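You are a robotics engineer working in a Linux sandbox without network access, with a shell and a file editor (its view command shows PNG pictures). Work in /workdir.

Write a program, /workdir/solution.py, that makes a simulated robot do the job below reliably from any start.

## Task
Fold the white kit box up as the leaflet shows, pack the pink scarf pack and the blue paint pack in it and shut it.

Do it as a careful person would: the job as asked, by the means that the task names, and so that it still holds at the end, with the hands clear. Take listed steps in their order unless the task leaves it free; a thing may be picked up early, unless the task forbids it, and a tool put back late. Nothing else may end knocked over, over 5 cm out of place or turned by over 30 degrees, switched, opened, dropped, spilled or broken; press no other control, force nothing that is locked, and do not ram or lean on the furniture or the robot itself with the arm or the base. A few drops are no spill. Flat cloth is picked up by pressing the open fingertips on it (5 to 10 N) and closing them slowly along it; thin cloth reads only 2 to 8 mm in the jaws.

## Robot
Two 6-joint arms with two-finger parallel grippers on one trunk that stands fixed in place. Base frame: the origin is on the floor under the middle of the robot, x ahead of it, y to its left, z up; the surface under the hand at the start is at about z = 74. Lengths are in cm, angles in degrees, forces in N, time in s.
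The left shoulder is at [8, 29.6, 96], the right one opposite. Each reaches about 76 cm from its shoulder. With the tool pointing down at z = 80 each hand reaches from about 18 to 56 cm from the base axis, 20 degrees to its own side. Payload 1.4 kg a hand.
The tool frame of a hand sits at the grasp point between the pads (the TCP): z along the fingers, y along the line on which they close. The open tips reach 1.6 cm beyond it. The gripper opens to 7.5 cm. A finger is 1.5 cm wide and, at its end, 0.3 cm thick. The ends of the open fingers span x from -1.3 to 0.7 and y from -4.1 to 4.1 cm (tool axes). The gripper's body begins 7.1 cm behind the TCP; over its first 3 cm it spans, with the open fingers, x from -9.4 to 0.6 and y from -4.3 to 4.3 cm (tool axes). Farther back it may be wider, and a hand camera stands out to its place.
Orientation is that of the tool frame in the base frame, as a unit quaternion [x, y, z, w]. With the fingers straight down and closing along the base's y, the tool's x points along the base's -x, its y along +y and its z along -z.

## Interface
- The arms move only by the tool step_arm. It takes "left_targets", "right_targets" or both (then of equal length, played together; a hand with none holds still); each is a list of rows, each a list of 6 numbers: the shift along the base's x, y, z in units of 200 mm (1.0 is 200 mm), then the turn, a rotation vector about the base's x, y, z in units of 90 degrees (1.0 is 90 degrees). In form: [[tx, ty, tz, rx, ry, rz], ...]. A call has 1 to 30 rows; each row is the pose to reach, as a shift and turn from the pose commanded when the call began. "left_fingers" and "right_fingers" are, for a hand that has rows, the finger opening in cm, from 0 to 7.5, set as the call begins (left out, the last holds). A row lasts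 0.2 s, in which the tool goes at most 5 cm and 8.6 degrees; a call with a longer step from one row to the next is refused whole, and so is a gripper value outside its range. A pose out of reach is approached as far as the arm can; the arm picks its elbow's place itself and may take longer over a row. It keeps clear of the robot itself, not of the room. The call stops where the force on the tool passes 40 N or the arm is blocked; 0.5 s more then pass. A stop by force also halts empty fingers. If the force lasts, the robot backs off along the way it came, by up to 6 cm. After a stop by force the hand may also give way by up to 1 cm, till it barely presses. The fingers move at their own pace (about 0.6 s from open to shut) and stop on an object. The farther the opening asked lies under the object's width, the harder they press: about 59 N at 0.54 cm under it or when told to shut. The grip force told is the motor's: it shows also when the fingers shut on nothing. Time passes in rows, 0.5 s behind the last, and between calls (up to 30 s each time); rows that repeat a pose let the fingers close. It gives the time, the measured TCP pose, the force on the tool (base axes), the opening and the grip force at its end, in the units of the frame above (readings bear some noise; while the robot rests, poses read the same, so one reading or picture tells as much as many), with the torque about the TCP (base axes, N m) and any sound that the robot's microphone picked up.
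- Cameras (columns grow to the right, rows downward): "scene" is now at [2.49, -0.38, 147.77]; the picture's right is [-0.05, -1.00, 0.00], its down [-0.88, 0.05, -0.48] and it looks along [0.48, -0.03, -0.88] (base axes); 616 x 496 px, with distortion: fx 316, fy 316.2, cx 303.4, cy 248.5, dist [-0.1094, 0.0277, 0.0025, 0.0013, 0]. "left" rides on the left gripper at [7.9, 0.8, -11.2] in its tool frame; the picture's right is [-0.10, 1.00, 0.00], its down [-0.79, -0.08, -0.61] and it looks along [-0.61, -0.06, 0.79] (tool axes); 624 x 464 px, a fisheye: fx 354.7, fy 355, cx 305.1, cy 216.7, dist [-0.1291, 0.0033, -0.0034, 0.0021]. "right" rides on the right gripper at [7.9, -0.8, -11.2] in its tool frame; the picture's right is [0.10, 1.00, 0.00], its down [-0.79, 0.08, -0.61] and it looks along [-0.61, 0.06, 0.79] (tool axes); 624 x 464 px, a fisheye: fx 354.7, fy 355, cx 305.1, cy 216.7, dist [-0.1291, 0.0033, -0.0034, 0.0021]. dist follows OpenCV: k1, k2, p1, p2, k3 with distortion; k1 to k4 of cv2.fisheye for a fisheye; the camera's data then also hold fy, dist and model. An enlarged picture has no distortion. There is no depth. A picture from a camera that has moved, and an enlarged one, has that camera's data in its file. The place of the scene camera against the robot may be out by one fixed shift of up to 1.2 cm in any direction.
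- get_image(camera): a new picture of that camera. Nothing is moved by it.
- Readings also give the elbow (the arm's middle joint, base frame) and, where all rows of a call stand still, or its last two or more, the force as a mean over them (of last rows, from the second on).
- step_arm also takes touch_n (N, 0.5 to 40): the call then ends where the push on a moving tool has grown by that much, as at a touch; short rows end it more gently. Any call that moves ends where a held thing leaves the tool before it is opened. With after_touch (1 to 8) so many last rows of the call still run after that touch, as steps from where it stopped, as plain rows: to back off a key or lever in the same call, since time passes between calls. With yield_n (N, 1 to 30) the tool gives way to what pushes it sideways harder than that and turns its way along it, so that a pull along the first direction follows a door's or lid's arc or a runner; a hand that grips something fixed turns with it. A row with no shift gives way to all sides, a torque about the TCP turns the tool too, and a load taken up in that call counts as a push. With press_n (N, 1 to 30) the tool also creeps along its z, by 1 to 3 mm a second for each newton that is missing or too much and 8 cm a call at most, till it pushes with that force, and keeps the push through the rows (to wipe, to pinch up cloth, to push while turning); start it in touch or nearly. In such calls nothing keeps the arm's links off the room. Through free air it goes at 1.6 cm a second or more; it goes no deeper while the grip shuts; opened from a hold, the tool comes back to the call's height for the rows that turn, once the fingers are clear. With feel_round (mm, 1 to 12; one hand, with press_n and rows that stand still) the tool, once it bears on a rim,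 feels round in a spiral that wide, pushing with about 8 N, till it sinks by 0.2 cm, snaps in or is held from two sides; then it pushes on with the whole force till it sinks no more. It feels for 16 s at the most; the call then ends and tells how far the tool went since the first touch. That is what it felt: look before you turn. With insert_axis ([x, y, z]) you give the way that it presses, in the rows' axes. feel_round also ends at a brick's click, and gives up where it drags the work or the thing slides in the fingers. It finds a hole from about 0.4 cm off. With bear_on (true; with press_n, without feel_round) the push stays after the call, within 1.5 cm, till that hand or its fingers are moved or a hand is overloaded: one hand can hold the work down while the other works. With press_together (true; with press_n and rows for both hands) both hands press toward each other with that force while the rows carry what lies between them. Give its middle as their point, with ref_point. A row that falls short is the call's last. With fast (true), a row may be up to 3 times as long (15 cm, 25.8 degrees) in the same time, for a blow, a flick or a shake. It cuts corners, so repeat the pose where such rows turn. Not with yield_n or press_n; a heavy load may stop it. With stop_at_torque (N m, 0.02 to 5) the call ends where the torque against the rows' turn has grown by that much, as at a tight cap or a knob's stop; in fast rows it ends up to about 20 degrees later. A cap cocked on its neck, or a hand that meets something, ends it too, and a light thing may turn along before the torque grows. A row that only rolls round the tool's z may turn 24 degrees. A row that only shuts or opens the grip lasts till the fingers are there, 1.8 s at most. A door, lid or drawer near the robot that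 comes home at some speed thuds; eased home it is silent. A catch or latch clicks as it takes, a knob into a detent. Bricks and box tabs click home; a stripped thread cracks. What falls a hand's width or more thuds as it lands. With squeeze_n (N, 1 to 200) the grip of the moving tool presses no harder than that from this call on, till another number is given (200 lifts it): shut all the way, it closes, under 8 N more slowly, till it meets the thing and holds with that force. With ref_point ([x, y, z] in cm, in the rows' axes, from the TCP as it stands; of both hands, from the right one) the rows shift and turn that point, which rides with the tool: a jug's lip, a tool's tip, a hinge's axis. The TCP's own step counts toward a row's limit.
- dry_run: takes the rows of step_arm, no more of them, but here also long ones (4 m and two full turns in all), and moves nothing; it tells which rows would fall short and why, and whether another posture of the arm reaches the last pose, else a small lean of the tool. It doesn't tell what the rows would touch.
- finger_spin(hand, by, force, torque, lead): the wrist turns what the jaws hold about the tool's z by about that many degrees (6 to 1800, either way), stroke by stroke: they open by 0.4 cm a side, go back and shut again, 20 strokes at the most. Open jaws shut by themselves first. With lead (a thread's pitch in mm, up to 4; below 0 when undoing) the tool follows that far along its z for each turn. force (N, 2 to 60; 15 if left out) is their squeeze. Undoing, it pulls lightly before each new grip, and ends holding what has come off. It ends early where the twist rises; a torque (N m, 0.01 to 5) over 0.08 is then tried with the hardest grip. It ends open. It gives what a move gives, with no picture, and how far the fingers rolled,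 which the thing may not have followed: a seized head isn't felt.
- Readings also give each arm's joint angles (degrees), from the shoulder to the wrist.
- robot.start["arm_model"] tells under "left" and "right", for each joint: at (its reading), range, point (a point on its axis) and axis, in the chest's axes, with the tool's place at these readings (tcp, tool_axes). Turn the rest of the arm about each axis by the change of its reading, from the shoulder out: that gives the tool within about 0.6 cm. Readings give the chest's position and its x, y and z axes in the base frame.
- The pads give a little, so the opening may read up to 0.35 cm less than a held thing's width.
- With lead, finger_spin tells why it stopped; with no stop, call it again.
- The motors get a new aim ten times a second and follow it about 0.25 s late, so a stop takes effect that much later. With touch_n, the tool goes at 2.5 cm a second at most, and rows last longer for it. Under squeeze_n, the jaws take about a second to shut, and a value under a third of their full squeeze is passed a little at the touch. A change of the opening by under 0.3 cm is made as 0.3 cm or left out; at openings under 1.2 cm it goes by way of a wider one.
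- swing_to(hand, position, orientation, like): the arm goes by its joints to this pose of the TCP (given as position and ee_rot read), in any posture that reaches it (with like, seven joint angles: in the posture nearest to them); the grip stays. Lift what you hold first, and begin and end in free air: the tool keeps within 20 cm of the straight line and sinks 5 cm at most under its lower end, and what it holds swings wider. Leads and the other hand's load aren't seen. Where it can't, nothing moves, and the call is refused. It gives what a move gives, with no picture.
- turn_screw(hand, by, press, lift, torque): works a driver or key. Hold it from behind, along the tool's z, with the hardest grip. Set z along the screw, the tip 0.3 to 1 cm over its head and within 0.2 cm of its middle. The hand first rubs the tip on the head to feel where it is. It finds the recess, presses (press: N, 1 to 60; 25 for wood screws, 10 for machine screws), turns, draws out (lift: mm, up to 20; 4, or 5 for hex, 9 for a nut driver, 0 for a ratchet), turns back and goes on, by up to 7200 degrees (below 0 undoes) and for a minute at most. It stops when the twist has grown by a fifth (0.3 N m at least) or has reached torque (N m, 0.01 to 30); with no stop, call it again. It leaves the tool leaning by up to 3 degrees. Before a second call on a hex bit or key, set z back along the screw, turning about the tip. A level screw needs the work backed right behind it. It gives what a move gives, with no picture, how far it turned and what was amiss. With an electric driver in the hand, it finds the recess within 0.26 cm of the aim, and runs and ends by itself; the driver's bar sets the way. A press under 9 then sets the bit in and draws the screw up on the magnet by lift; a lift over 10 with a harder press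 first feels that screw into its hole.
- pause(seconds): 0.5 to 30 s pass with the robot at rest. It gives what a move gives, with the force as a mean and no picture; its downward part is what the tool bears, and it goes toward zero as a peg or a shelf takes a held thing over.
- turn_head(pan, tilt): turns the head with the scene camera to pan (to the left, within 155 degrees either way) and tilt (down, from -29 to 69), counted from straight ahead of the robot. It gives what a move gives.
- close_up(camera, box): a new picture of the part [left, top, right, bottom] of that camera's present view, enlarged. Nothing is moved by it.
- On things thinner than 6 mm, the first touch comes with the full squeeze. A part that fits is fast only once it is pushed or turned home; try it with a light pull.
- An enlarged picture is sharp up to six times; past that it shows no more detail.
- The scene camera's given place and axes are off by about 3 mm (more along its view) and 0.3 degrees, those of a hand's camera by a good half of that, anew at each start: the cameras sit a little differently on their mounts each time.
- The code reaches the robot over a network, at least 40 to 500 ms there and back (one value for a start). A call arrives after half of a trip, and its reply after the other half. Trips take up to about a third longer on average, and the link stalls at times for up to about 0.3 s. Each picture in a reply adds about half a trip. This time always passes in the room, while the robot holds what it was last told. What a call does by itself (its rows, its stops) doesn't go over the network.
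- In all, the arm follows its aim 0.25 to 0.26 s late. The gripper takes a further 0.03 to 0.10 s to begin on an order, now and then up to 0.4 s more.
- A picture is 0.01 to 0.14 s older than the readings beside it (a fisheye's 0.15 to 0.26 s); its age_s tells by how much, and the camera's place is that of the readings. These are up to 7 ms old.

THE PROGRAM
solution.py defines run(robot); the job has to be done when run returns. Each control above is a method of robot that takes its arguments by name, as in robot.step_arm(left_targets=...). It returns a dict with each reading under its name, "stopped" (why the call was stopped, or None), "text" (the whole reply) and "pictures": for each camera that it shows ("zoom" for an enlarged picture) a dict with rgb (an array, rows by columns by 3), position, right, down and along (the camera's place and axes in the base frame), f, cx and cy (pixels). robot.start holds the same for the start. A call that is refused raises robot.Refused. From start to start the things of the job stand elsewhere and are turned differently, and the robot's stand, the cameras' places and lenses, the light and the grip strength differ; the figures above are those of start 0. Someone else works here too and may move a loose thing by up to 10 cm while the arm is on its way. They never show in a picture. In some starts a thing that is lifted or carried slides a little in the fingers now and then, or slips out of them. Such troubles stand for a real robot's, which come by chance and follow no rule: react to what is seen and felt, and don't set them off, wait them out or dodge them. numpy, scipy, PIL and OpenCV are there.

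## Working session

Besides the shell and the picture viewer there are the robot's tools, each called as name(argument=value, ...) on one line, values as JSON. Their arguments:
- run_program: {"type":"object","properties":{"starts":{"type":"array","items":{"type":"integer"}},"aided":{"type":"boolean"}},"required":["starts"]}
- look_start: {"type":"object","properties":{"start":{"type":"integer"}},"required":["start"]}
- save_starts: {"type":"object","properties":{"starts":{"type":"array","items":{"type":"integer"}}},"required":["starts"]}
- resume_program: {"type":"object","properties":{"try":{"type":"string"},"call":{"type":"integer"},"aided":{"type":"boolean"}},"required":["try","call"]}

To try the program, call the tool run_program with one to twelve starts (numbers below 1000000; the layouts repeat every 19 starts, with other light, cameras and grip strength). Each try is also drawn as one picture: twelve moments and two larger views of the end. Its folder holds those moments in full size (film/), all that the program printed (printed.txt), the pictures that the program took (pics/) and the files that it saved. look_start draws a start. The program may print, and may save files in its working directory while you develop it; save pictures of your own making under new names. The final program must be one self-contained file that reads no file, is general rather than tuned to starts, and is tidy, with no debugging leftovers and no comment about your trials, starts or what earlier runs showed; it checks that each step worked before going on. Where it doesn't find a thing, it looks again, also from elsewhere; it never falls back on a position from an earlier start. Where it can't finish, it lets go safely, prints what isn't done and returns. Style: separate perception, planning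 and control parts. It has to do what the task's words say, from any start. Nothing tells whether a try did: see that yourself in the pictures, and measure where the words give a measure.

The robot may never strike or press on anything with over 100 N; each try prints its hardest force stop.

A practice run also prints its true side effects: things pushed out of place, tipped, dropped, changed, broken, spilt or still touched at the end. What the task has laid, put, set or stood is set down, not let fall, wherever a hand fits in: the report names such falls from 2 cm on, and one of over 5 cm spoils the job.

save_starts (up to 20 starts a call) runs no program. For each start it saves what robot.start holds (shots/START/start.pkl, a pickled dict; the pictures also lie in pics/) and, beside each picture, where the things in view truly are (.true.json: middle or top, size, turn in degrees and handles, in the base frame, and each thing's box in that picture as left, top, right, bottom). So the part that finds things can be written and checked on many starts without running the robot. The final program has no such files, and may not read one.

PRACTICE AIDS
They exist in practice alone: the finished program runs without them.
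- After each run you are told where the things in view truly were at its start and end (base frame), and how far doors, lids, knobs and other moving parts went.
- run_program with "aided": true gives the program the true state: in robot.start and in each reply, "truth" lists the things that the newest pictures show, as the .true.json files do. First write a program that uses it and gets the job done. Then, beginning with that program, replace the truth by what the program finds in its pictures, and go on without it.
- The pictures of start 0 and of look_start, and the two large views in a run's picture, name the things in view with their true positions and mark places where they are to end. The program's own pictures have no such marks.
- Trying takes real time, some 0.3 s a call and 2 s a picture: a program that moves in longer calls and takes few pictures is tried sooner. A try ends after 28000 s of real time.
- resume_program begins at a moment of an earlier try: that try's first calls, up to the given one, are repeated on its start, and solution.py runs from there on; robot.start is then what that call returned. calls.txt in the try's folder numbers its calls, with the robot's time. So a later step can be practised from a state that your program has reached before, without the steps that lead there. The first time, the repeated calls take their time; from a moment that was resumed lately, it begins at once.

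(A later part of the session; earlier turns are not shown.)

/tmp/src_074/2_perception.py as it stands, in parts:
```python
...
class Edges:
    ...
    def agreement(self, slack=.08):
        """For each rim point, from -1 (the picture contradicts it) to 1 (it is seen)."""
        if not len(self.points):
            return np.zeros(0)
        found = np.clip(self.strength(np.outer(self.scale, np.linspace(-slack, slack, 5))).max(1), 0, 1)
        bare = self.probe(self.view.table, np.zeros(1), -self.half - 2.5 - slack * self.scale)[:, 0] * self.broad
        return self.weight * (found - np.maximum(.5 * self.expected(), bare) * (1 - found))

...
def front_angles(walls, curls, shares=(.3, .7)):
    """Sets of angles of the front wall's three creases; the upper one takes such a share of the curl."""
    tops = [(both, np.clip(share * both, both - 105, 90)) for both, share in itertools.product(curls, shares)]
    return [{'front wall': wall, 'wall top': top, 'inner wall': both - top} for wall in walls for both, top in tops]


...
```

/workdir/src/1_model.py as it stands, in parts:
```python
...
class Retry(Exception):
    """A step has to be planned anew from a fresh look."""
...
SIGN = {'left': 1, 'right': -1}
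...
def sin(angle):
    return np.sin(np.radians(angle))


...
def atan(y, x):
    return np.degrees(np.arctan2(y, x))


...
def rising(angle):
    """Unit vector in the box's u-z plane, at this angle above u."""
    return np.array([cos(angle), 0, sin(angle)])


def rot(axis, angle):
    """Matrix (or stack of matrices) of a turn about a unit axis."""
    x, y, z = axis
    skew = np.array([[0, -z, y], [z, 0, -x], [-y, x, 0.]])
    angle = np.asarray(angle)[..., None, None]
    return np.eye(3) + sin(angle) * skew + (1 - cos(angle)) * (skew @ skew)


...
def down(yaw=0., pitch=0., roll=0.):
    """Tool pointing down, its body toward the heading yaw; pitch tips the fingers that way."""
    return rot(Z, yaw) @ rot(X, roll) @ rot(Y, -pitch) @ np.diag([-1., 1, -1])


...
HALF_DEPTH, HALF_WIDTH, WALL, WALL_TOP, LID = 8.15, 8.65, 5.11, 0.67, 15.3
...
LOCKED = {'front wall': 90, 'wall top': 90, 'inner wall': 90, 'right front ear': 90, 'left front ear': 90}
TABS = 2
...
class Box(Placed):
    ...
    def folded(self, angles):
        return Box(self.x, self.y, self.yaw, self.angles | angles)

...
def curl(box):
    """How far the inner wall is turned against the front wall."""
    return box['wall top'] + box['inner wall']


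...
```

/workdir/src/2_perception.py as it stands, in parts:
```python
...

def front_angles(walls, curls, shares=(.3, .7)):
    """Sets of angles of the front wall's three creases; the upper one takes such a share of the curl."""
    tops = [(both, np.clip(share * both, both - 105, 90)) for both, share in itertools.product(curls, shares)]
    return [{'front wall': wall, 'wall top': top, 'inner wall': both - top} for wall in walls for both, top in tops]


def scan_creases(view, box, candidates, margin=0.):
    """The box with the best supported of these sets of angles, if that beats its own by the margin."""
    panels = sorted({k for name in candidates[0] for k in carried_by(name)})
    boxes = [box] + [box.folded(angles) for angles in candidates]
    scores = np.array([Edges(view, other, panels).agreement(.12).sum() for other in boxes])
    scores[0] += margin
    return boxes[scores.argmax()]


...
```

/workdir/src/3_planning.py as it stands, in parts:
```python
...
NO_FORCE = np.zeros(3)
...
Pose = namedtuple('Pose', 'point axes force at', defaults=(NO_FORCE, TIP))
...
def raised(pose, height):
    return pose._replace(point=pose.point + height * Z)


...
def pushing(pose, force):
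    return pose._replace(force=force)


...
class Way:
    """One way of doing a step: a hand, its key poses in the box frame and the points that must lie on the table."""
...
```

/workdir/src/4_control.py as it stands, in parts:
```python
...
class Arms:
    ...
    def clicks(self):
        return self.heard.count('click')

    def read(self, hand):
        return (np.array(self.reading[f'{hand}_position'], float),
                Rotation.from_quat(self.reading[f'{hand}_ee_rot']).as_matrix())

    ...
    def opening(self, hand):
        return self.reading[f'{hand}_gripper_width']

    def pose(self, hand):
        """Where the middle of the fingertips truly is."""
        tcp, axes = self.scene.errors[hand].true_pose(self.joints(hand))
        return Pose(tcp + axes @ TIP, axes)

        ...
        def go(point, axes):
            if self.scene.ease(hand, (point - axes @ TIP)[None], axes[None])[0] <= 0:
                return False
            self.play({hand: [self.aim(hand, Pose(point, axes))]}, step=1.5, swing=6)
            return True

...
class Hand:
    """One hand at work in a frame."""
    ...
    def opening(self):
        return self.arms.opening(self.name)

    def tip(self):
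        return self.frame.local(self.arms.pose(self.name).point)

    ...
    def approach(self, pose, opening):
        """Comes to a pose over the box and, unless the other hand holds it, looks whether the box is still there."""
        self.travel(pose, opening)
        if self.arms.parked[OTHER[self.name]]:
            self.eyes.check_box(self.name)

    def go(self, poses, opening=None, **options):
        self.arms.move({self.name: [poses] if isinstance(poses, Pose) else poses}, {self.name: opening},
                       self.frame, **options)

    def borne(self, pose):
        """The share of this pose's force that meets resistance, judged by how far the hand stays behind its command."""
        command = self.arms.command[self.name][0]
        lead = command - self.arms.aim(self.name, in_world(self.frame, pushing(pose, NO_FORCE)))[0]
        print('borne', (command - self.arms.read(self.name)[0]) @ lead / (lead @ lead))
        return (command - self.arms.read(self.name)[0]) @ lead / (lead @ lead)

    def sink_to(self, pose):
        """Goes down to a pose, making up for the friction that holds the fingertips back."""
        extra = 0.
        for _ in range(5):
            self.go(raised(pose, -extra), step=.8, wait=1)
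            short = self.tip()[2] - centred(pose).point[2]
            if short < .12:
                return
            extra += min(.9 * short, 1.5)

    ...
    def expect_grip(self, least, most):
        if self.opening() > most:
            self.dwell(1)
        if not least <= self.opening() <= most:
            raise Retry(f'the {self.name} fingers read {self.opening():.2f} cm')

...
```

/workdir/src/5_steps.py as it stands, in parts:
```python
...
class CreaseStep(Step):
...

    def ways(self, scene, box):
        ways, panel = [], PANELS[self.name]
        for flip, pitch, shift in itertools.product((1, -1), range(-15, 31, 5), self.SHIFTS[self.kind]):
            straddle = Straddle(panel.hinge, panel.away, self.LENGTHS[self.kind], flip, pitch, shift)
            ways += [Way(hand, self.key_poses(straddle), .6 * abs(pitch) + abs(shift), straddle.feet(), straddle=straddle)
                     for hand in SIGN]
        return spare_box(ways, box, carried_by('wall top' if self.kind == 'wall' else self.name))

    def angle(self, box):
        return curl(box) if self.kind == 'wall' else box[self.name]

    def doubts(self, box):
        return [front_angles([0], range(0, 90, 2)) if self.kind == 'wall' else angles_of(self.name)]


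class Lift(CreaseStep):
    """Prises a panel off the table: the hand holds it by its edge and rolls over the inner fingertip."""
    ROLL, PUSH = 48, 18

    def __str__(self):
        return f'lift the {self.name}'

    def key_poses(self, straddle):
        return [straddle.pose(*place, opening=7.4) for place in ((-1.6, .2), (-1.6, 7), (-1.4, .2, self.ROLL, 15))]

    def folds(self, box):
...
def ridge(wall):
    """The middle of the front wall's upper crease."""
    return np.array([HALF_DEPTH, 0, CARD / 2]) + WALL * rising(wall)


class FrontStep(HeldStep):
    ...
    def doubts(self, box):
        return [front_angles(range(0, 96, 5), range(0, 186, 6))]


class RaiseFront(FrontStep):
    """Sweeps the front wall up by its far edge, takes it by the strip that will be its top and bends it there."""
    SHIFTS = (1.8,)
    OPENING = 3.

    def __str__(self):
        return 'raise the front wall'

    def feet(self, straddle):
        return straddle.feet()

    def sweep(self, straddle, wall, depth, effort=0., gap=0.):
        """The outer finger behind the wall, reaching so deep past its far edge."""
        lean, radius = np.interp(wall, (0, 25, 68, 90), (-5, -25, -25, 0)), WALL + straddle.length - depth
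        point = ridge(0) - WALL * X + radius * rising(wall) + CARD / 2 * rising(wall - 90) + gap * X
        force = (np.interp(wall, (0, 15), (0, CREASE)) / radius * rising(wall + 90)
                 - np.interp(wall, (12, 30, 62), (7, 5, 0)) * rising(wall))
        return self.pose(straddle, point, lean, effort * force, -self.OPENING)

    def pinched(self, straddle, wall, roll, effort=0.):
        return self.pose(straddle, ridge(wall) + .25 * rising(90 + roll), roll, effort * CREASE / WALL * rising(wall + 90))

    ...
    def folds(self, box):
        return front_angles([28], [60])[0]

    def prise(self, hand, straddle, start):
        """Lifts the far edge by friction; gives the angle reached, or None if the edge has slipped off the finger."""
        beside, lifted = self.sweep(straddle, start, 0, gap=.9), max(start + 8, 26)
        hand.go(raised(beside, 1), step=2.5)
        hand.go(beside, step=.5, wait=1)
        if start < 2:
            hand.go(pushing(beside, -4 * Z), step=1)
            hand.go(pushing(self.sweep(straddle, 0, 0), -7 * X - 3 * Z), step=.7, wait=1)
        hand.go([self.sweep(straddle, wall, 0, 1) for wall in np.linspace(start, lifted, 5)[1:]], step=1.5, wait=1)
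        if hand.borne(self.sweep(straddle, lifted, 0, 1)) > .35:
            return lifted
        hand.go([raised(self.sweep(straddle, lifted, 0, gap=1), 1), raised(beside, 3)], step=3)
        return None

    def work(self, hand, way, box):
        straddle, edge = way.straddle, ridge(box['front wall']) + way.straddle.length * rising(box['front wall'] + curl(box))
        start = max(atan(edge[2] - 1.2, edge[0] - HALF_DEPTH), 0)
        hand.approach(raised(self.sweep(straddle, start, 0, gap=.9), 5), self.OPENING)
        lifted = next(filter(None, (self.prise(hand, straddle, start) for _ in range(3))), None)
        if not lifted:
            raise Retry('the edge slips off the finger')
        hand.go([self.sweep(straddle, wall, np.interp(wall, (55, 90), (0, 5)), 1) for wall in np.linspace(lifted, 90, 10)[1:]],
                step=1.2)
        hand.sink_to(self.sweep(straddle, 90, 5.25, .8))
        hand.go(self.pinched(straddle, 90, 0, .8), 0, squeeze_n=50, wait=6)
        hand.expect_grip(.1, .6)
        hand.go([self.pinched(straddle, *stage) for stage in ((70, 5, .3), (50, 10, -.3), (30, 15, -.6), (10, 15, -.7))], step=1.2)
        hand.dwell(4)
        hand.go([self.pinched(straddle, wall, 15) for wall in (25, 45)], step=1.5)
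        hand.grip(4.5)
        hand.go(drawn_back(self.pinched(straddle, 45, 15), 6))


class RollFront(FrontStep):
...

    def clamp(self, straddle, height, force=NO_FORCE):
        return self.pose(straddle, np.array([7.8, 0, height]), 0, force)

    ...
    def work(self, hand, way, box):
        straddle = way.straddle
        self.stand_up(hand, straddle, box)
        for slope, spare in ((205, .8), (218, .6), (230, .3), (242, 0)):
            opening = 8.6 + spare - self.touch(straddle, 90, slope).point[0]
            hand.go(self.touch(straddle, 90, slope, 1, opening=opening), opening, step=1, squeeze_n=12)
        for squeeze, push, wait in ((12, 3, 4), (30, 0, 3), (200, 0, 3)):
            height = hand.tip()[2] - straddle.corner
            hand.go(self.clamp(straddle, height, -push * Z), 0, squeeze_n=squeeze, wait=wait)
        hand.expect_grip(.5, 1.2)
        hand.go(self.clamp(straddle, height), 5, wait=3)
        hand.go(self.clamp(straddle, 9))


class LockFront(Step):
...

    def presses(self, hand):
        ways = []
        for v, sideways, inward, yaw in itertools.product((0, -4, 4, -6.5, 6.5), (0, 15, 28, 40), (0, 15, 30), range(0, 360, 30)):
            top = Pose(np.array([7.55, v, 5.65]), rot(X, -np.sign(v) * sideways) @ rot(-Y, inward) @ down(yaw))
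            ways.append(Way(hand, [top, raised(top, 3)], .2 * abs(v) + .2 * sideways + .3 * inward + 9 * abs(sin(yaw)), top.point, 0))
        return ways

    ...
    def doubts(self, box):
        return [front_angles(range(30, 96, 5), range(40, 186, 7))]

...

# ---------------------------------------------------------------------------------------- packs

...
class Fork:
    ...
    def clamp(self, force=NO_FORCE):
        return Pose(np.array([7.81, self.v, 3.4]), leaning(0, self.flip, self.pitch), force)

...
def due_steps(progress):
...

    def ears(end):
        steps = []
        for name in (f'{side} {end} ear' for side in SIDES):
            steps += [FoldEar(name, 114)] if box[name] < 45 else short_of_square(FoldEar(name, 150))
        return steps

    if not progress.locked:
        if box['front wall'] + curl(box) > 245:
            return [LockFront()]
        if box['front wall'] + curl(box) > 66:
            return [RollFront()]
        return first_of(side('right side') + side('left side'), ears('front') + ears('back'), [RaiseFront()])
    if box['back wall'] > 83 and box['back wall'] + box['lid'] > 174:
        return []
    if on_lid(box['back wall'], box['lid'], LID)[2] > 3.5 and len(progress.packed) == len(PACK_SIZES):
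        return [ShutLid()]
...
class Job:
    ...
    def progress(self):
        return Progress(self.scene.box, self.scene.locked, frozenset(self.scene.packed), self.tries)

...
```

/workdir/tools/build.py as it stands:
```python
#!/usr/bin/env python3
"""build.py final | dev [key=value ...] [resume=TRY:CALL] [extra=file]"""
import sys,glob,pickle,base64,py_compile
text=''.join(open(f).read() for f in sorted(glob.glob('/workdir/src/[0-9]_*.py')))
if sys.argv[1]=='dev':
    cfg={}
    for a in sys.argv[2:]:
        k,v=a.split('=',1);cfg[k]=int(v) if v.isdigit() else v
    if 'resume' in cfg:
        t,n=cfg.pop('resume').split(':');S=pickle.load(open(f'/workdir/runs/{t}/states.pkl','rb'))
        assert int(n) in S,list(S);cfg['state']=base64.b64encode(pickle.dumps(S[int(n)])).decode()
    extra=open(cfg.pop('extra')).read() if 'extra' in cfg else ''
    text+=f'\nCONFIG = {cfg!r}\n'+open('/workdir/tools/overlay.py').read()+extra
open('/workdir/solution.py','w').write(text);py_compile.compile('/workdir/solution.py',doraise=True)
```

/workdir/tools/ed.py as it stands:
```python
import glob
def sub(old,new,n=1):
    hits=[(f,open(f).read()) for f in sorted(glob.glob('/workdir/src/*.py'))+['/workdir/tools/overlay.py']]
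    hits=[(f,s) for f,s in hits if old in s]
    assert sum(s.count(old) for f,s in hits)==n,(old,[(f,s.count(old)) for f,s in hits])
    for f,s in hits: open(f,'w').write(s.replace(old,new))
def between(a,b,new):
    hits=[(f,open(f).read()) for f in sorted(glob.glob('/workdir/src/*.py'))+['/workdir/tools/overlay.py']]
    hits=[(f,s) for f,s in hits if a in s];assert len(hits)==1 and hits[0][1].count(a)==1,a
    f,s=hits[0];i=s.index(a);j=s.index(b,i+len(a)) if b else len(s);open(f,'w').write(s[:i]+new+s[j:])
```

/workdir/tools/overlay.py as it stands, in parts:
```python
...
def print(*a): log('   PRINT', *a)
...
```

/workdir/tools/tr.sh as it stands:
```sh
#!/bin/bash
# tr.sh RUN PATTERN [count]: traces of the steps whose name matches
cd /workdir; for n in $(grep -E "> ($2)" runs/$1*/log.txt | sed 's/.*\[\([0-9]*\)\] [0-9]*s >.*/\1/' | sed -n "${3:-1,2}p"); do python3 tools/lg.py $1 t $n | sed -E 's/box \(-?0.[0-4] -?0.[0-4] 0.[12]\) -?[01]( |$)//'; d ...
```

View /tmp/m.png

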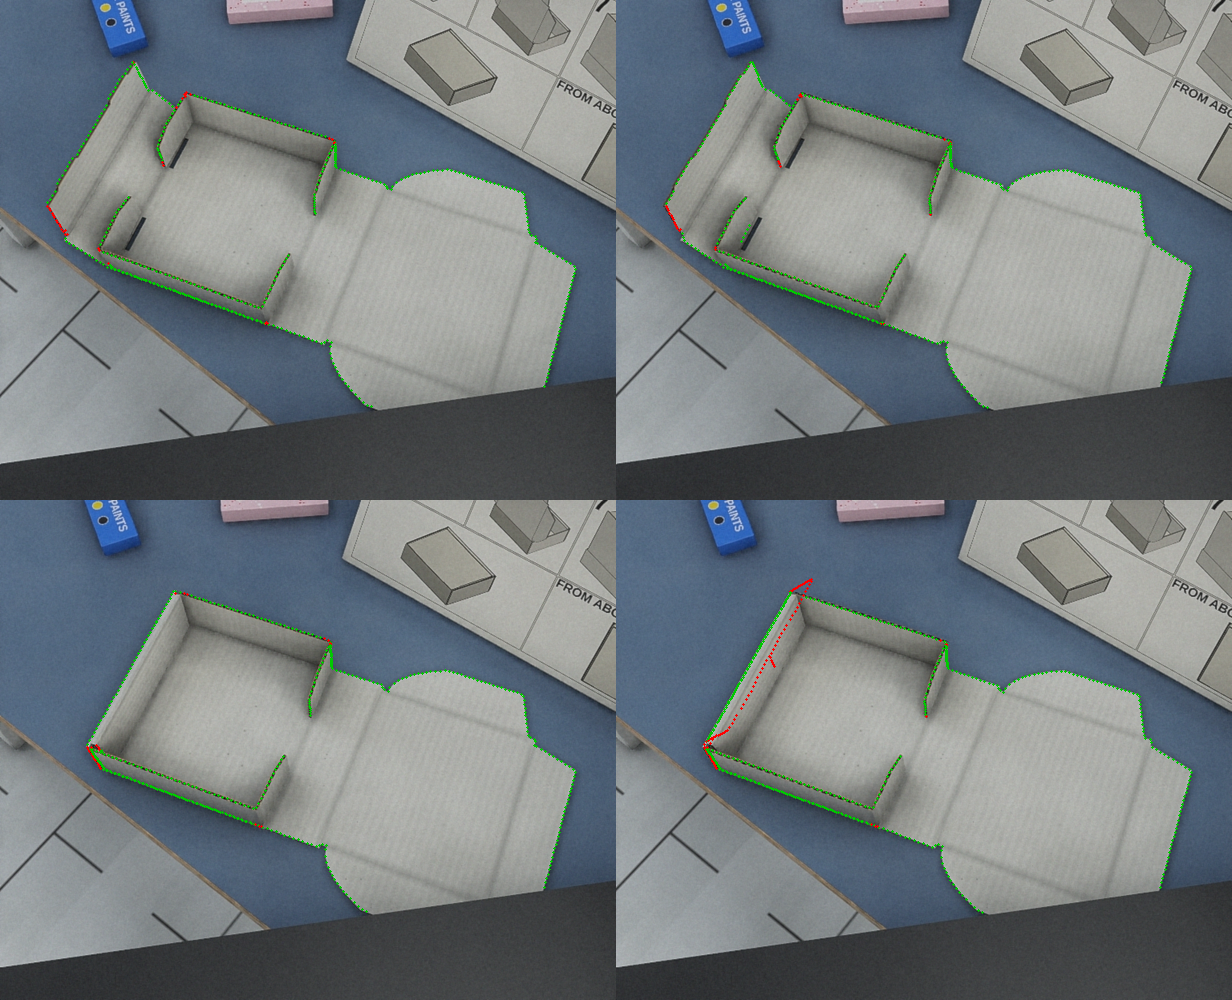

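```bash
cd /workdir; cat > /tmp/e.py <<'EOF'
exec(open('/workdir/tools/ed.py').read())
sub('''    scores = np.array([Edges(view, other, panels).agreement(.12).sum() for other in boxes])
''','''    scores = np.array([edges.agreement(.12) @ np.where(edges.cut, 1, .3)          # each crease is two panels' rim
                       for edges in (Edges(view, other, panels) for other in boxes)])
''')
between('def front_angles(','def scan_creases','''def front_angles(walls, curls):
    """Sets of angles of the front wall's three creases; the upper one takes most of the curl."""
    tops = [(both, min(.9 * both, .2 * both + 38)) for both in curls]
    return [{'front wall': wall, 'wall top': top, 'inner wall': both - top} for wall in walls for both, top in tops]


def front_states():
    """The ways in which the front wall can come to rest: sprung back, or rolled over and wedged."""
    return front_angles(range(0, 66, 4), range(0, 126, 5)) + front_angles((74, 82, 90), range(125, 181, 5))


''')
sub("return [front_angles(range(0, 96, 5), range(0, 186, 6))]","return [front_states()]")
sub("return [front_angles(range(30, 96, 5), range(40, 186, 7))]","return [front_states()]")
between('''    def prise(self, hand, straddle, start):''','''        hand.go(self.pinched(straddle, 90, 0, .8)''','''    def prise(self, hand, straddle, start):
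        """Lifts the far edge by friction, and tells whether it has stayed on the finger."""
        beside = self.sweep(straddle, start, 0, gap=.9)
        hand.go(raised(beside, 1), step=2.5)
        hand.go(beside, step=.5, wait=1)
        if start < 2:
            hand.go(pushing(beside, -4 * Z), step=1)
            hand.go(pushing(self.sweep(straddle, 0, 0), -7 * X - 3 * Z), step=.7, wait=1)
        hand.go([self.sweep(straddle, wall, 0, 1) for wall in np.linspace(start, self.LIFTED, 5)[1:]], step=1.5, wait=1)
        return hand.borne(self.sweep(straddle, self.LIFTED, 0, 1)) > .35

    def work(self, hand, way, box):
        straddle, edge = way.straddle, ridge(box['front wall']) + way.straddle.length * rising(box['front wall'] + curl(box))
        start = np.clip(atan(edge[2] - 1.5, edge[0] - HALF_DEPTH), 0, self.LIFTED - 6)
        above, lifts = raised(self.sweep(straddle, start, 0, gap=.9), 4), int(start > 2)
        hand.approach(above, self.OPENING)
        for _ in range(5):                       # once lifted, the edge stays up enough for the finger to get under it
            held = self.prise(hand, straddle, start)
            lifts += held
            if held and lifts > 1:
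                break
            hand.go([raised(self.sweep(straddle, self.LIFTED, 0, gap=3), -1), above], step=3)
        else:
            raise Retry('the edge slips off the finger')
        hand.go([self.sweep(straddle, wall, np.interp(wall, (55, 90), (0, 5)), 1)
                 for wall in np.linspace(self.LIFTED, 90, 9)[1:]], step=1.2)
        hand.sink_to(self.sweep(straddle, 90, 5.25, .8))
''')
sub("    OPENING = 3.\n","    OPENING, LIFTED = 3., 34\n")
sub("- np.interp(wall, (12, 30, 62), (7, 5, 0)) * rising(wall))","- np.interp(wall, (12, 34, 60), (7, 5.5, 0)) * rising(wall))")
sub("            if short < .12:","            if short < .17:")
sub("hand.go(self.pinched(straddle, 90, 0, .8), 0, squeeze_n=50, wait=6)","hand.go(self.pinched(straddle, 90, 0, .8), 0, squeeze_n=40, wait=6)")
sub("return front_angles([28], [60])[0]","return front_angles([38], [50])[0]")
between('''        for squeeze, push, wait in ((12, 3, 4)''','''        hand.go(self.clamp(straddle, height), 5''','''        height = hand.tip()[2] - straddle.corner
        for squeeze, rise, lean, wait in ((12, 0, 0, 4), (30, 0, 0, 3), (200, .2, -3, 3)) + ((200, .5, -9, 4), (200, .2, 0, 4)) * 3:
            hand.go(self.clamp(straddle, height + rise, lean), 0, squeeze_n=squeeze, wait=wait)
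            if hand.opening() < 1.1 and squeeze > 30:
                break
        hand.expect_grip(.5, 1.2)
''')
sub('''    def clamp(self, straddle, height, force=NO_FORCE):
        return self.pose(straddle, np.array([7.8, 0, height]), 0, force)''','''    def clamp(self, straddle, height, lean=0.):
        return self.pose(straddle, np.array([7.8, 0, height]), lean)''')
sub('''        if box['front wall'] + curl(box) > 245:''','''        if box['front wall'] > 84 and curl(box) > 150:''')
sub("        print('borne', (command - self.arms.read(self.name)[0]) @ lead / (lead @ lead))\n","")
between('''    def presses(self, hand):''','''# ---------------------------------------------------------------------------------------- packs''','''    def ways(self, scene, box):
        ways = []
        for hand, v, sideways, yaw, pitch in itertools.product(SIGN, (0, -3, 3), (0, -10, 10), range(0, 360, 30), (0, 10)):
            top = Pose(np.array([7.7, v, 5.65]), rot(X, sideways) @ down(yaw, pitch))
            ways.append(Way(hand, [top, raised(top, 4), pushing(top, -15 * Z)],
                            .3 * abs(v) + .3 * abs(sideways) + .4 * pitch + 7 * abs(sin(yaw)), top.point, 0))
        return ways

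    def outcome(self, progress):
        return progress._replace(box=progress.box.folded(LOCKED), locked=True)

    def doubts(self, box):
        return [front_states()]

    def perform(self, eyes, way):
        hand, (top, above, _) = Hand(eyes, way.hand, eyes.scene.box), way.poses
        hand.approach(above, 0)
        hand.go(raised(top, -.6), step=1, wait=1)
        for push in (6, 13, 20, 27, 33):
            if eyes.arms.clicks() < TABS:
                hand.go(pushing(raised(top, -.4), -push * Z), step=1, wait=1)
        hand.go([top, above], step=1.5)


''')
EOF
python3 /tmp/e.py; python3 tools/build.py dev resume=075_start16:335 tail=10 steps=7
```

```text
(no output)
```

resume_program(try="075_start16", call=334, aided=true)

```text
start 16: the program ran to its end; ended at 994 s after 205 calls; force stops 0; side effects: none; picture: runs/079_start16/film.png
truly, at the start (base frame, cm): white kit box middle [40.0, -0.3, 74.1], turned 141.0 degrees; pink scarf pack middle [65.1, -1.8, 75.0], turned 87.0 degrees; white kit box inside top [39.9, -0.4, 74.3], turned 141.0 degrees; blue paint pack middle [65.9, 16.3, 74.9], turned -165.0 degrees; white kit box back wall middle [33.3, -8.7, 74.1], turned to -0.0 degrees (shut 90.0, open 0.0); white kit box right front ear middle [38.0, 15.1, 74.1], turned to -0.0 degrees (shut 90.0, open 0.0); white kit box lid middle [26.9, -16.6, 74.1], turned to 0.0 degrees (shut 90.0, open 0.0); white kit box right back ear middle [24.6, -1.6, 74.1], turned to 0.0 degrees (shut 90.0, open 0.0); white kit box right side middle [31.2, 6.7, 74.1], turned to 0.0 degrees (shut 90.0, open 0.0); white kit box left back ear middle [42.0, -15.7, 74.1], turned to 0.0 degrees (shut 90.0, open 0.0); white kit box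 right lid wing middle [18.7, -10.5, 74.1], turned to 0.0 degrees (shut 90.0, open 0.0); white kit box left lid wing middle [34.6, -23.3, 74.1], turned to 0.0 degrees (shut 90.0, open 0.0); white kit box front wall middle [46.7, 8.0, 74.1], turned to -0.0 degrees (shut 90.0, open 0.0); white kit box wall top middle [48.5, 10.3, 74.1], turned to -0.0 degrees (shut 90.0, open 0.0); white kit box inner wall middle [50.3, 12.5, 74.1], turned to -0.0 degrees (shut 90.0, open 0.0); white kit box lid flap middle [20.8, -24.2, 74.1], turned to 0.0 degrees (shut 90.0, open 0.0)
truly, at the end (base frame, cm): white kit box middle [39.0, 5.4, 74.1], turned 152.0 degrees; pink scarf pack middle [65.1, -1.8, 75.0], turned 87.0 degrees; white kit box inside top [38.9, 5.3, 74.3], turned 152.0 degrees; blue paint pack middle [65.9, 16.3, 74.9], turned -165.0 degrees; kit box leaflet middle [49.0, -30.0, 87.3], turned -132.0 degrees; white kit box lid flap middle [24.4, -21.5, 74.2], turned to 0.5 degrees (shut 90.0, open 0.0); white kit box left lid wing middle [37.8, -18.1, 74.2], turned to 0.1 degrees (shut 90.0, open 0.0); white kit box right front ear middle [37.4, 15.3, 77.1], turned to 88.5 degrees (shut 90.0, open 0.0); white kit box inner wall middle [44.2, 15.1, 81.2], turned to 32.9 degrees (shut 90.0, open 0.0); white kit box wall top middle [44.5, 15.5, 78.4], turned to 20.3 degrees (shut 90.0, open 0.0); white kit box lid middle [29.0, -13.0, 74.2], turned to -0.1 degrees (shut 90.0, open 0.0); white kit box right side middle [31.1, 9.7, 76.7], turned to 81.9 degrees (shut 90.0, open 0.0); white kit box front wall middle [43.6, 14.0, 76.1], turned to 50.6 degrees (shut 90.0, open 0.0); white kit box right lid wing middle [19.9, -8.4, 74.2], turned to 0.5 degrees (shut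 90.0, open 0.0); white kit box left front ear middle [47.9, 9.6, 76.8], turned to 88.4 degrees (shut 90.0, open 0.0); white kit box left back ear middle [40.4, -4.3, 76.8], turned to 88.5 degrees (shut 90.0, open 0.0)
truly, parts that move: white kit box back wall turns from 90 (shut) to 0 (open) degrees: -0 at the start, -0.4 to 0.2 on the way, 0.1 at the end; white kit box right front ear turns from 90 (shut) to 0 (open) degrees: -0 at the start, -0 to 97 on the way, 88.5 at the end; white kit box lid turns from 90 (shut) to 0 (open) degrees: 0 at the start, -0.2 to 0.3 on the way, -0.1 at the end; white kit box right back ear turns from 90 (shut) to 0 (open) degrees: 0 at the start, 0 to 88.2 on the way, 87.8 at the end; white kit box right side turns from 90 (shut) to 0 (open) degrees: 0 at the start, 0 to 92 on the way, 81.9 at the end; white kit box left back ear turns from 90 (shut) to 0 (open) degrees: 0 at the start, 0 to 88.8 on the way, 88.5 at the end; white kit box right lid wing turns from 90 (shut) to 0 (open) degrees: 0 at the start, 0 to 0.6 on the way, 0.5 at the end; white kit box left lid wing turns from 90 (shut) to 0 (open) degrees: 0 at the start, 0 to 0.2 on the way, 0.1 at the end
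e right wi
```

```bash
cd /workdir; python3 tools/lg.py 079; tools/tr.sh 079 "r|press" 1,3 | grep -v " r (" 
```

```text
== 079_start16
=> @(40 6 61) RS=87 RFE=88 RBE=88 LS=88 LFE=88 LBE=89
336 raise front wall L e14 c0 f1 p0 | hold (-4 -2) e30 c12 !! the left fingers read 0.00 cm => WT=6/-1
366 raise front wall L e15 c6 f1 p0 | hold (-4 -2) e30 c12 !! the left fingers read 0.00 cm => FW=-1/6 WT=12/-1
396 raise front wall L e19 c12 f1 p15 | hold (-2 -2) e30 c8 !! the left fingers read 0.00 cm => FW=-1/6 WT=12/-1
424 raise front wall L e19 c18 f1 p15 | hold (-2 -2) e30 c8 => FW=36 WT=48
456 roll front wall over L e15 c0 f1 p0 | hold (-4 -2) e30 c13 => FW=51 WT=62/56 IW=55/58
479 roll front wall over L e26 c0 f1 p0 | hold (-4 -2) e30 c12 !! the left fingers read 4.60 cm => FW=45/51 WT=58/23 IW=42/69
513 roll front wall over L e26 c6 f1 p0 | hold (-4 -2) e30 c12 !! the left fingers read 0.21 cm => FW=51 WT=49/20 IW=6/33 RS=82 !! dev stop. Not done: roll the front wall over, press the front wall's
[336] 1s > raise the front wall left e14 c0 flip=1 pitch=0 at=(13.3 1.8) | hold (-4 -2) e30 c12
 [342] l (16.4 1.9 4.3)(19.4 1.9 4.0) F (-3 10 1) 
 [343] l (16.6 1.8 1.4)(19.6 1.8 1.2) F (2 -4 -0) 
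 [344] l (16.5 1.8 0.4)(19.6 1.8 0.2) F (-0 1 0) 
 [345] l (16.5 1.8 0.0)(19.5 1.8 -0.3) F (1 -6 4) 
 [346] l (15.0 1.8 0.2)(18.1 1.8 -0.2) F (7 -1 3) 
 [347] l (13.6 1.9 6.9)(16.3 1.8 5.5) F (5 -1 -0) FW=21 IW=11 WT=12
 [348] l (16.5 1.9 4.0)(19.6 1.9 3.8) F (3 -6 -0) FW=3 IW=-1 WT=-1
 [349] l (16.6 1.8 1.4)(19.6 1.8 1.1) F (1 -1 1) 
 [350] l (16.6 1.7 0.4)(19.6 1.7 0.1) F (1 -2 1) 
 [351] l (16.5 1.7 0.0)(19.5 1.7 -0.3) F (2 -1 3) FW=0
 [352] l (14.9 1.7 0.2)(18.0 1.7 -0.2) F (6 -2 3) 
 [353] l (13.5 1.8 6.9)(16.2 1.8 5.6) F (1 7 -1) FW=22 IW=10 WT=12
 [354] l (2.4 2.0 5.7)(5.4 1.9 5.4) F (0 -3 -0) FW=4 IW=-1 WT=-1
 [355] l (2.7 1.9 5.7)(5.8 1.9 5.4) F (-0 0 -0) 
 [356] l (5.6 2.0 5.4)w0.00 F (-0 2 -1) 
 PRINT raise the front wall: the left fingers read 0.00 cm; looking again
 [357] l (5.4 2.0 5.4)w0.00 F (-1 0 0) 
 [358] l (5.2 2.1 6.6)w0.00 F (1 -9 -2) 
 [359] l (5.3 2.3 11.2)w0.00 F (0 -1 -2) 
 [360] l (22.6 25.1 22.4)w0.00 F (2 -2 1) 
[366] 27s =: at (39.5 5.8 61.7) err (0.1 -0.2 -0.3) FW=0/4 WT=6/-1 BW=-3/0
[366] 28s > raise the front wall left e15 c6 flip=1 pitch=0 at=(13.3 1.8) | hold (-4 -2) e30 c12
 [372] l (16.5 2.1 4.3)(19.4 2.0 4.0) F (-1 3 1) 
 [373] l (16.6 1.8 1.4)(19.6 1.8 1.1) F (0 -1 2) 
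 [374] l (16.6 1.8 0.5)(19.6 1.8 0.2) F (-2 7 2) 
 [375] l (16.6 1.8 -0.0)(19.6 1.8 -0.3) F (-1 2 4) FW=0
 [376] l (15.0 1.8 0.2)(18.1 1.8 -0.2) F (7 -1 2) 
 [377] l (13.2 1.8 7.2)(15.9 1.9 5.8) F (6 -6 -1) FW=26 IW=10 WT=11
 [378] l (16.6 1.9 4.1)(19.5 1.9 3.8) F (3 -8 -1) FW=6 IW=0 WT=-0
 [379] l (16.6 1.7 1.4)(19.5 1.7 1.1) F (-1 0 1) 
 [380] l (16.5 1.7 0.6)(19.5 1.7 0.3) F (-2 7 2) FW=4
 [381] l (16.5 1.8 0.0)(19.5 1.7 -0.3) F (1 -2 3) FW=1
 [382] l (15.0 1.8 0.2)(18.0 1.8 -0.2) F (7 -2 3) WT=-2
 [383] l (13.6 1.8 7.0)(16.3 1.8 5.7) F (5 -2 0) FW=24 IW=9 WT=10
 [384] l (2.5 1.9 5.9)(5.4 1.9 5.6) F (1 6 1) FW=6 IW=-0 WT=-1
 [385] l (2.8 1.9 5.8)(5.8 1.9 5.5) F (-1 3 1) 
 [386] l (5.6 2.0 5.4)w0.00 F (-0 1 0) 
 PRINT raise the front wall: the left fingers read 0.00 cm; looking again
 [387] l (5.4 2.0 5.5)w0.00 F (-0 0 0) 
 [388] l (5.3 2.2 6.7)w0.00 F (1 6 -1) 
 [389] l (5.3 2.4 11.2)w0.00 F (0 -7 -1) 
 [390] l (23.1 25.1 22.3)w0.00 F (0 -3 -0) 
[396] 56s =: at (39.4 5.6 62.0) err (0.1 -0.3 0.0) FW=-1/6 WT=12/-1
[396] 56s > raise the front wall left e19 c12 flip=1 pitch=15 at=(13.3 1.8) | hold (-2 -2) e30 c8
 [401] l (16.6 1.9 4.4)(19.6 1.9 4.1) F (-0 4 0) 
 [402] l (16.6 1.7 1.6)(19.6 1.7 1.3) F (1 1 1) 
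 [403] l (16.6 1.7 0.7)(19.6 1.7 0.4) F (-2 5 2) FW=4
 [404] l (16.6 1.9 0.2)(19.5 1.9 -0.1) F (-0 2 2) FW=0
 [405] l (15.1 2.0 0.3)(18.1 2.0 -0.1) F (5 5 4) 
 [406] l (13.6 2.0 7.3)(16.4 2.0 5.9) F (6 -1 -0) FW=25 IW=9 WT=10
 [407] l (16.6 1.8 4.2)(19.6 1.8 3.9) F (3 -7 -1) FW=6 IW=-0 WT=-0
 [408] l (16.6 1.7 1.5)(19.5 1.7 1.2) F (-2 5 2) 
 [409] l (16.6 1.7 0.8)(19.6 1.7 0.5) F (0 0 1) FW=4
 [410] l (16.5 1.9 0.2)(19.5 1.9 -0.1) F (3 -6 2) FW=0
 [411] l (15.0 2.0 0.3)(18.1 2.0 -0.1) F (9 1 4) 
 [412] l (13.6 2.1 7.3)(16.3 2.1 6.0) F (7 -4 -1) FW=25 IW=9 WT=10
 [413] l (2.5 1.9 6.2)(5.5 1.8 5.9) F (0 1 0) FW=6 IW=-0 WT=-1
 [414] l (2.9 2.0 5.9)(5.8 1.9 5.7) F (-0 -0 0) 
 [415] l (5.7 2.0 5.7)w0.00 F (0 -1 1) 
 PRINT raise the front wall: the left fingers read 0.00 cm; looking again
 [416] l (5.6 2.1 5.6)w0.00 F (-1 4 -0) 
 [417] l (5.5 2.2 7.1)w0.00 F (0 -4 -1) 
 [418] l (5.4 2.4 11.9)w0.00 F (1 7 -1) 
 [419] l (23.4 24.9 22.4)w0.00 F (2 -3 3) 
[424] 83s =: at (39.3 5.5 62.1) err (0.1 -0.3 0.1) FW=-1/6 WT=12/-1
```

```bash
cd /workdir; tools/tr.sh 079 "roll" 1,2 | grep -v " r (" | cut -c1-110 | head -48
```

```text
[456] 117s > roll the front wall over left e15 c0 flip=1 pitch=0 at=(13.3 1.8) | hold (-4 -2) e30 c13
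 [462] l (13.9 1.9 11.2)(19.6 1.9 9.3) F (-4 10 -1) 
 [463] l (12.7 1.9 7.1)(18.5 1.9 5.2) F (5 -9 -1) 
 [464] l (4.1 1.9 3.7)(10.2 1.9 3.7) F (-0 -1 5) FW=91 IW=15 LFE=92 LS=90 RFE=94 RS=90 WT=98
 [465] l (4.6 1.9 3.1)(9.7 1.9 3.1) F (-1 2 4) IW=27
 [466] l (5.3 1.9 2.3)(9.9 1.9 2.4) F (-2 1 5) IW=44
 [467] l (6.1 2.0 1.9)(9.8 1.9 2.0) F (-4 -0 4) IW=59 LFE=90 RFE=91
 [468] l (6.2 1.9 1.9)(9.4 1.9 1.9) F (-5 -3 6) 
 [469] l (6.2 1.9 2.0)(8.3 1.9 2.0) F (-1 -0 1) IW=63
 [470] l (6.3 1.9 2.0)(8.2 1.9 2.0) F (-0 0 1) FW=89 IW=69 WT=93
 [471] l (6.9 2.0 2.1)(8.0 1.9 2.0) F (1 2 -0) IW=103 WT=71
 [472] l (7.2 2.0 2.2)(8.2 2.0 2.1) F (-4 1 -1) IW=110 WT=69
 [473] l (4.9 2.0 2.1)(9.9 1.9 2.0) F (-0 -0 1) FW=86 IW=76 RFE=89
 [474] l (5.0 1.9 8.8)(10.1 1.8 8.7) F (-0 -1 -2) FW=51 IW=58 LFE=88 LS=88 RS=87 WT=56
 [475] l (21.8 23.4 22.4)(26.3 25.7 22.4) F (-2 0 -2) 
[479] 140s =: at (39.1 5.4 62.4) err (0.1 -0.2 0.4) FW=52/51 WT=62/56 IW=55/58
[479] 140s > roll the front wall over left e26 c0 flip=1 pitch=0 at=(13.3 1.8) | hold (-4 -2) e30 c12
 [485] l (5.1 1.9 9.7)(12.1 1.8 7.1) F (2 -4 -1) 
 [486] l (5.1 1.8 5.8)(12.1 1.8 3.2) F (0 0 0) 
 [487] l (1.1 1.9 6.7)(8.0 1.9 4.1) F (3 -3 1) FW=87
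 [488] l (4.0 2.0 5.7)(8.2 2.0 4.2) F (2 2 -1) FW=85
 [489] l (4.2 2.0 2.6)(9.4 2.0 2.6) F (-1 6 5) FW=75 IW=72 LS=90 RS=90 WT=50
 [490] l (4.4 2.0 2.6)(9.5 2.0 2.6) F (-4 1 6) IW=82 WT=41
 [491] l (4.6 2.0 2.5)(9.6 2.0 2.5) F (-6 -1 7) 
 [492] l (4.6 2.0 2.5)(9.6 2.0 2.5) F (-7 1 8) IW=84 WT=40
 [493] l (4.4 2.0 2.7)(9.4 2.0 2.6) F (-3 1 1) 
 [494] l (4.6 2.0 2.7)(9.3 2.0 2.6) F (-1 4 0) IW=102 WT=20
 [495] l (4.6 2.0 2.9)(9.3 2.0 2.5) F (-1 0 1) IW=114 WT=6
 [496] l (4.8 2.0 3.3)(9.3 2.0 2.5) F (-2 3 -0) FW=71 WT=4
 [497] l (4.6 1.9 2.8)(9.2 1.9 2.6) F (-1 -2 -0) FW=75 LFE=92 RFE=92 WT=5
 [498] l (4.9 2.0 3.2)(9.4 2.0 2.4) F (-1 1 -2) FW=70 LFE=88 RFE=88 WT=4
 [499] l (4.6 1.9 2.8)(9.2 1.9 2.6) F (-0 -2 0) FW=75 IW=116 LFE=95 LS=92 RFE=94 RS=92
 [500] l (4.9 2.0 3.2)(9.4 2.0 2.5) F (-1 -1 -1) FW=71 LFE=89 RFE=89
 [501] l (4.5 1.9 2.9)(9.1 1.9 2.6) F (0 -2 -1) FW=75 LFE=97 RFE=97
 PRINT roll the front wall over: the left fingers read 4.60 cm; looking again
 [503] l (4.4 2.0 2.8)(9.0 2.0 2.5) F (1 9 1) 
 [504] l (3.2 1.9 2.9)(10.3 1.9 2.5) F (0 0 1) FW=61 IW=69 LFE=88 LS=88 RFE=89 RS=87 WT=21
 [505] l (3.3 2.1 3.8)(10.4 2.0 3.8) F (1 -3 -1) 
 [506] l (3.3 2.2 11.5)(10.4 2.2 11.5) F (0 4 -0) FW=51 WT=23
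 [507] l (20.7 23.0 22.3)(27.0 26.3 22.3) F (2 -3 2) 
[513] 178s =: at (39.0 5.4 62.3) err (0.1 -0.2 0.3) FW=45/51 WT=58/23 IW=42/69
```

```bash
cd /workdir; cat > /tmp/e.py <<'EOF'
exec(open('/workdir/tools/ed.py').read())
sub('''    def sweep(self, straddle, wall, depth, effort=0., gap=0.):''','''    def sweep(self, straddle, wall, depth, effort=0., gap=0., flat=False):''')
sub("np.interp(wall, (0, 25, 68, 90), (-5, -25, -25, 0)), WALL","np.interp(wall, (0, 25, 68, 90), (-5 if flat else -27, -27, -27, 0)), WALL")
between('''    def prise(self, hand, straddle, start):''','''        else:
            raise Retry('the edge slips''','''    def prise(self, hand, straddle, start, flat):
        """Lifts the far edge, a flat one by friction alone, and tells whether it has stayed on the finger."""
        beside = self.sweep(straddle, start, 0, 0, .9, flat)
        hand.go([raised(beside, 3), raised(beside, 1)], step=2.5)
        hand.go(beside, step=.5, wait=1)
        if start < 2:
            hand.go(pushing(beside, -4 * Z), step=1)
            hand.go(pushing(self.sweep(straddle, 0, 0, flat=flat), -7 * X - 3 * Z), step=.7, wait=1)
        hand.go([self.sweep(straddle, wall, 0, 1, 0, flat) for wall in np.linspace(start, self.LIFTED, 5)[1:]], step=1.5, wait=1)
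        return hand.borne(self.sweep(straddle, self.LIFTED, 0, 1)) > .35

    def work(self, hand, way, box):
        straddle, edge = way.straddle, ridge(box['front wall']) + way.straddle.length * rising(box['front wall'] + curl(box))
        start = np.clip(atan(edge[2] - 2.2, edge[0] - HALF_DEPTH), 0, self.LIFTED - 6)
        flat = edge[2] < 1.8
        hand.approach(raised(self.sweep(straddle, start, 0, 0, .9, flat), 4), self.OPENING)
        for _ in range(5):                       # once lifted, the edge stays up enough for the finger to get under it
            held = self.prise(hand, straddle, start, flat)
            if held and not flat:
                break
            flat = not held
            hand.go(self.sweep(straddle, self.LIFTED - 6, 0, gap=2.5), step=3)
''')
sub("    OPENING, LIFTED = 3., 34\n","    OPENING, LIFTED = 3., 38\n")
sub("(12, 34, 60), (7, 5.5, 0)","(12, 38, 60), (7, 5, 0)")
sub('''        hand.go(self.clamp(straddle, height), 5, wait=3)
''','''        hand.go(self.clamp(straddle, height), 0)
        for push in (10, 16, 21, 26, 30):
            if hand.arms.clicks() < TABS:
                hand.go(pushing(self.clamp(straddle, height), 3 * X - push * Z), 0, squeeze_n=10, step=1, wait=2)
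        hand.go(self.clamp(straddle, hand.tip()[2]), 0, step=1)
        hand.go(self.clamp(straddle, hand.tip()[2]), 5, wait=3)
''')
EOF
python3 /tmp/e.py; python3 tools/build.py dev resume=079_start16:456 tail=10 steps=2
```

```text
(no output)
```

resume_program(try="079_start16", call=454, aided=true)

```text
start 16: the program ran to its end; ended at 907 s after 42 calls; force stops 0; side effects: none; picture: runs/080_start16/film.png
truly, at the start (base frame, cm): white kit box middle [40.0, -0.3, 74.1], turned 141.0 degrees; pink scarf pack middle [65.1, -1.8, 75.0], turned 87.0 degrees; white kit box inside top [39.9, -0.4, 74.3], turned 141.0 degrees; blue paint pack middle [65.9, 16.3, 74.9], turned -165.0 degrees; white kit box back wall middle [33.3, -8.7, 74.1], turned to -0.0 degrees (shut 90.0, open 0.0); white kit box right front ear middle [38.0, 15.1, 74.1], turned to -0.0 degrees (shut 90.0, open 0.0); white kit box lid middle [26.9, -16.6, 74.1], turned to 0.0 degrees (shut 90.0, open 0.0); white kit box right back ear middle [24.6, -1.6, 74.1], turned to 0.0 degrees (shut 90.0, open 0.0); white kit box right side middle [31.2, 6.7, 74.1], turned to 0.0 degrees (shut 90.0, open 0.0); white kit box left back ear middle [42.0, -15.7, 74.1], turned to 0.0 degrees (shut 90.0, open 0.0); white kit box right lid wing middle [18.7, -10.5, 74.1], turned to 0.0 degrees (shut 90.0, open 0.0); white kit box left lid wing middle [34.6, -23.3, 74.1], turned to 0.0 degrees (shut 90.0, open 0.0); white kit box front wall middle [46.7, 8.0, 74.1], turned to -0.0 degrees (shut 90.0, open 0.0); white kit box wall top middle [48.5, 10.3, 74.1], turned to -0.0 degrees (shut 90.0, open 0.0); white kit box inner wall middle [50.3, 12.5, 74.1], turned to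 -0.0 degrees (shut 90.0, open 0.0); white kit box lid flap middle [20.8, -24.2, 74.1], turned to 0.0 degrees (shut 90.0, open 0.0)
truly, at the end (base frame, cm): white kit box middle [39.0, 5.6, 74.1], turned 153.0 degrees; pink scarf pack middle [65.1, -1.8, 75.0], turned 87.0 degrees; white kit box inside top [39.0, 5.5, 74.3], turned 153.0 degrees; blue paint pack middle [65.9, 16.3, 74.9], turned -165.0 degrees; kit box leaflet middle [49.0, -30.0, 87.3], turned -132.0 degrees; white kit box lid flap middle [24.9, -21.6, 74.2], turned to 0.6 degrees (shut 90.0, open 0.0); white kit box left lid wing middle [38.3, -17.9, 74.2], turned to 0.1 degrees (shut 90.0, open 0.0); white kit box right front ear middle [37.5, 15.2, 76.8], turned to 89.6 degrees (shut 90.0, open 0.0); white kit box lid middle [29.4, -13.0, 74.2], turned to -0.1 degrees (shut 90.0, open 0.0); white kit box wall top middle [42.7, 12.6, 79.3], turned to 80.9 degrees (shut 90.0, open 0.0); white kit box right side middle [31.3, 9.6, 76.7], turned to 88.8 degrees (shut 90.0, open 0.0); white kit box front wall middle [42.8, 12.9, 76.7], turned to 89.5 degrees (shut 90.0, open 0.0); white kit box inner wall middle [42.5, 12.3, 76.8], turned to 98.2 degrees (shut 90.0, open 0.0); white kit box right lid wing middle [20.2, -8.6, 74.2], turned to 0.5 degrees (shut 90.0, open 0.0); white kit box left front ear middle [47.8, 9.9, 76.7], turned to 89.6 degrees (shut 90.0, open 0.0); white kit box left back ear middle [40.6, -4.1, 76.7], turned to 88.6 degrees (shut 90.0, open 0.0)
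truly, parts that move: white kit box back wall turns from 90 (shut) to 0 (open) degrees: -0 at the start, -0.4 to 0.2 on the way, 0.1 at the end; white kit box right front ear turns from 90 (shut) to 0 (open) degrees: -0 at the start, -0 to 93.5 on the way, 89.6 at the end; white kit box lid turns from 90 (shut) to 0 (open) degrees: 0 at the start, -0.2 to 0.3 on the way, -0.1 at the end; white kit box right back ear turns from 90 (shut) to 0 (open) degrees: 0 at the start, 0 to 88.2 on the way, 87.9 at the end; white kit box right side turns from 90 (shut) to 0 (open) degrees: 0 at the start, 0 to 90.6 on the way, 88.8 at the end; white kit box left back ear turns from 90 (shut) to 0 (open) degrees: 0 at the start, 0 to 88.8 on the way, 88.6 at the end; white kit box right lid wing turns from 90 (shut) to 0 (open) degrees: 0 at the start, 0 to 0.6 on the way, 0.5 at the end; white kit box left lid wing turns from 90 (shut) to 0 (open) degrees: 0 at the start, 0 to 0.2 on the way, 0.1 at the end
 lift the
```

```bash
cd /workdir; python3 tools/lg.py 080; tools/tr.sh 080 "r|press" 1,2 | grep -v " r (" | cut -c1-120 | head -50 
```

```text
== 080_start16
=> @(39 5 63) FW=36 WT=48 RS=86 RFE=88 RBE=88 LS=88 LFE=88 LBE=89
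457 roll front wall over L e15 c0 f1 p0 | hold (-4 -2) e30 c13  heard: click, click => FW=90 WT=90/81 IW=90/98
488 pack blue paint pack L e30 c9 grasp=(0, 35, 0) !! the blue paint pack has been moved => WT=90/81 IW=90/98 !! dev stop. Not done: pack the pink scarf pack, pack the blue paint pac
[457] 114s > roll the front wall over left e15 c0 flip=1 pitch=0 at=(13.3 1.8) | hold (-4 -2) e30 c13
 [463] l (14.0 2.0 11.2)(19.8 2.0 9.4) F (-2 5 -1) 
 [464] l (12.7 2.1 7.0)(18.5 2.1 5.2) F (1 -1 -0) 
 [465] l (4.1 2.0 3.6)(10.2 2.0 3.6) F (0 -5 5) FW=91 IW=16 LFE=92 LS=90 RFE=94 RS=91 WT=98
 [466] l (4.6 2.1 3.0)(9.8 2.1 3.0) F (-0 6 6) IW=28
 [467] l (5.3 2.1 2.4)(9.9 2.1 2.5) F (-3 2 6) IW=42
 [468] l (6.2 2.1 1.9)(9.9 2.1 2.0) F (-3 4 5) IW=59 LFE=90 RFE=91
 [469] l (6.3 2.1 1.9)(9.5 2.1 2.0) F (-4 3 5) 
 [470] l (6.3 2.1 2.0)(8.3 2.1 2.0) F (0 1 1) IW=62
 [471] l (6.4 2.1 2.1)(8.3 2.1 2.0) F (-1 2 1) FW=89 IW=70 RFE=90 WT=92
 [472] l (6.9 2.1 2.2)(8.1 2.1 2.1) F (1 2 1) IW=101 RS=89 WT=72
 [473] l (7.2 2.1 2.2)(8.2 2.1 2.1) F (-4 1 -2) IW=110 WT=69
 [474] l (7.2 2.1 2.1)(8.1 2.0 2.1) F (-0 -0 1) IW=103 WT=77
 [475] l (7.5 2.1 2.0)(8.4 2.1 2.0) F (-3 -1 10) 
 [476] !! heard: click, click
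 [476] l (7.4 2.1 1.9)(8.4 2.1 1.9) F (-3 1 14) IW=99 WT=81
 [477] l (7.4 2.1 2.1)(8.3 2.1 2.0) F (-1 6 0) 
 [478] l (5.3 2.0 2.1)(10.3 2.0 2.0) F (1 0 -0) 
 [479] l (5.2 2.0 8.9)(10.2 2.0 8.8) F (-1 4 -2) 
 [480] l (21.9 23.5 22.4)(26.3 25.8 22.4) F (2 -3 2) 
[484] 144s =: at (39.1 5.4 62.6) err (0.1 -0.2 -0.4) FW=90/90 WT=90/81 IW=90/98
```

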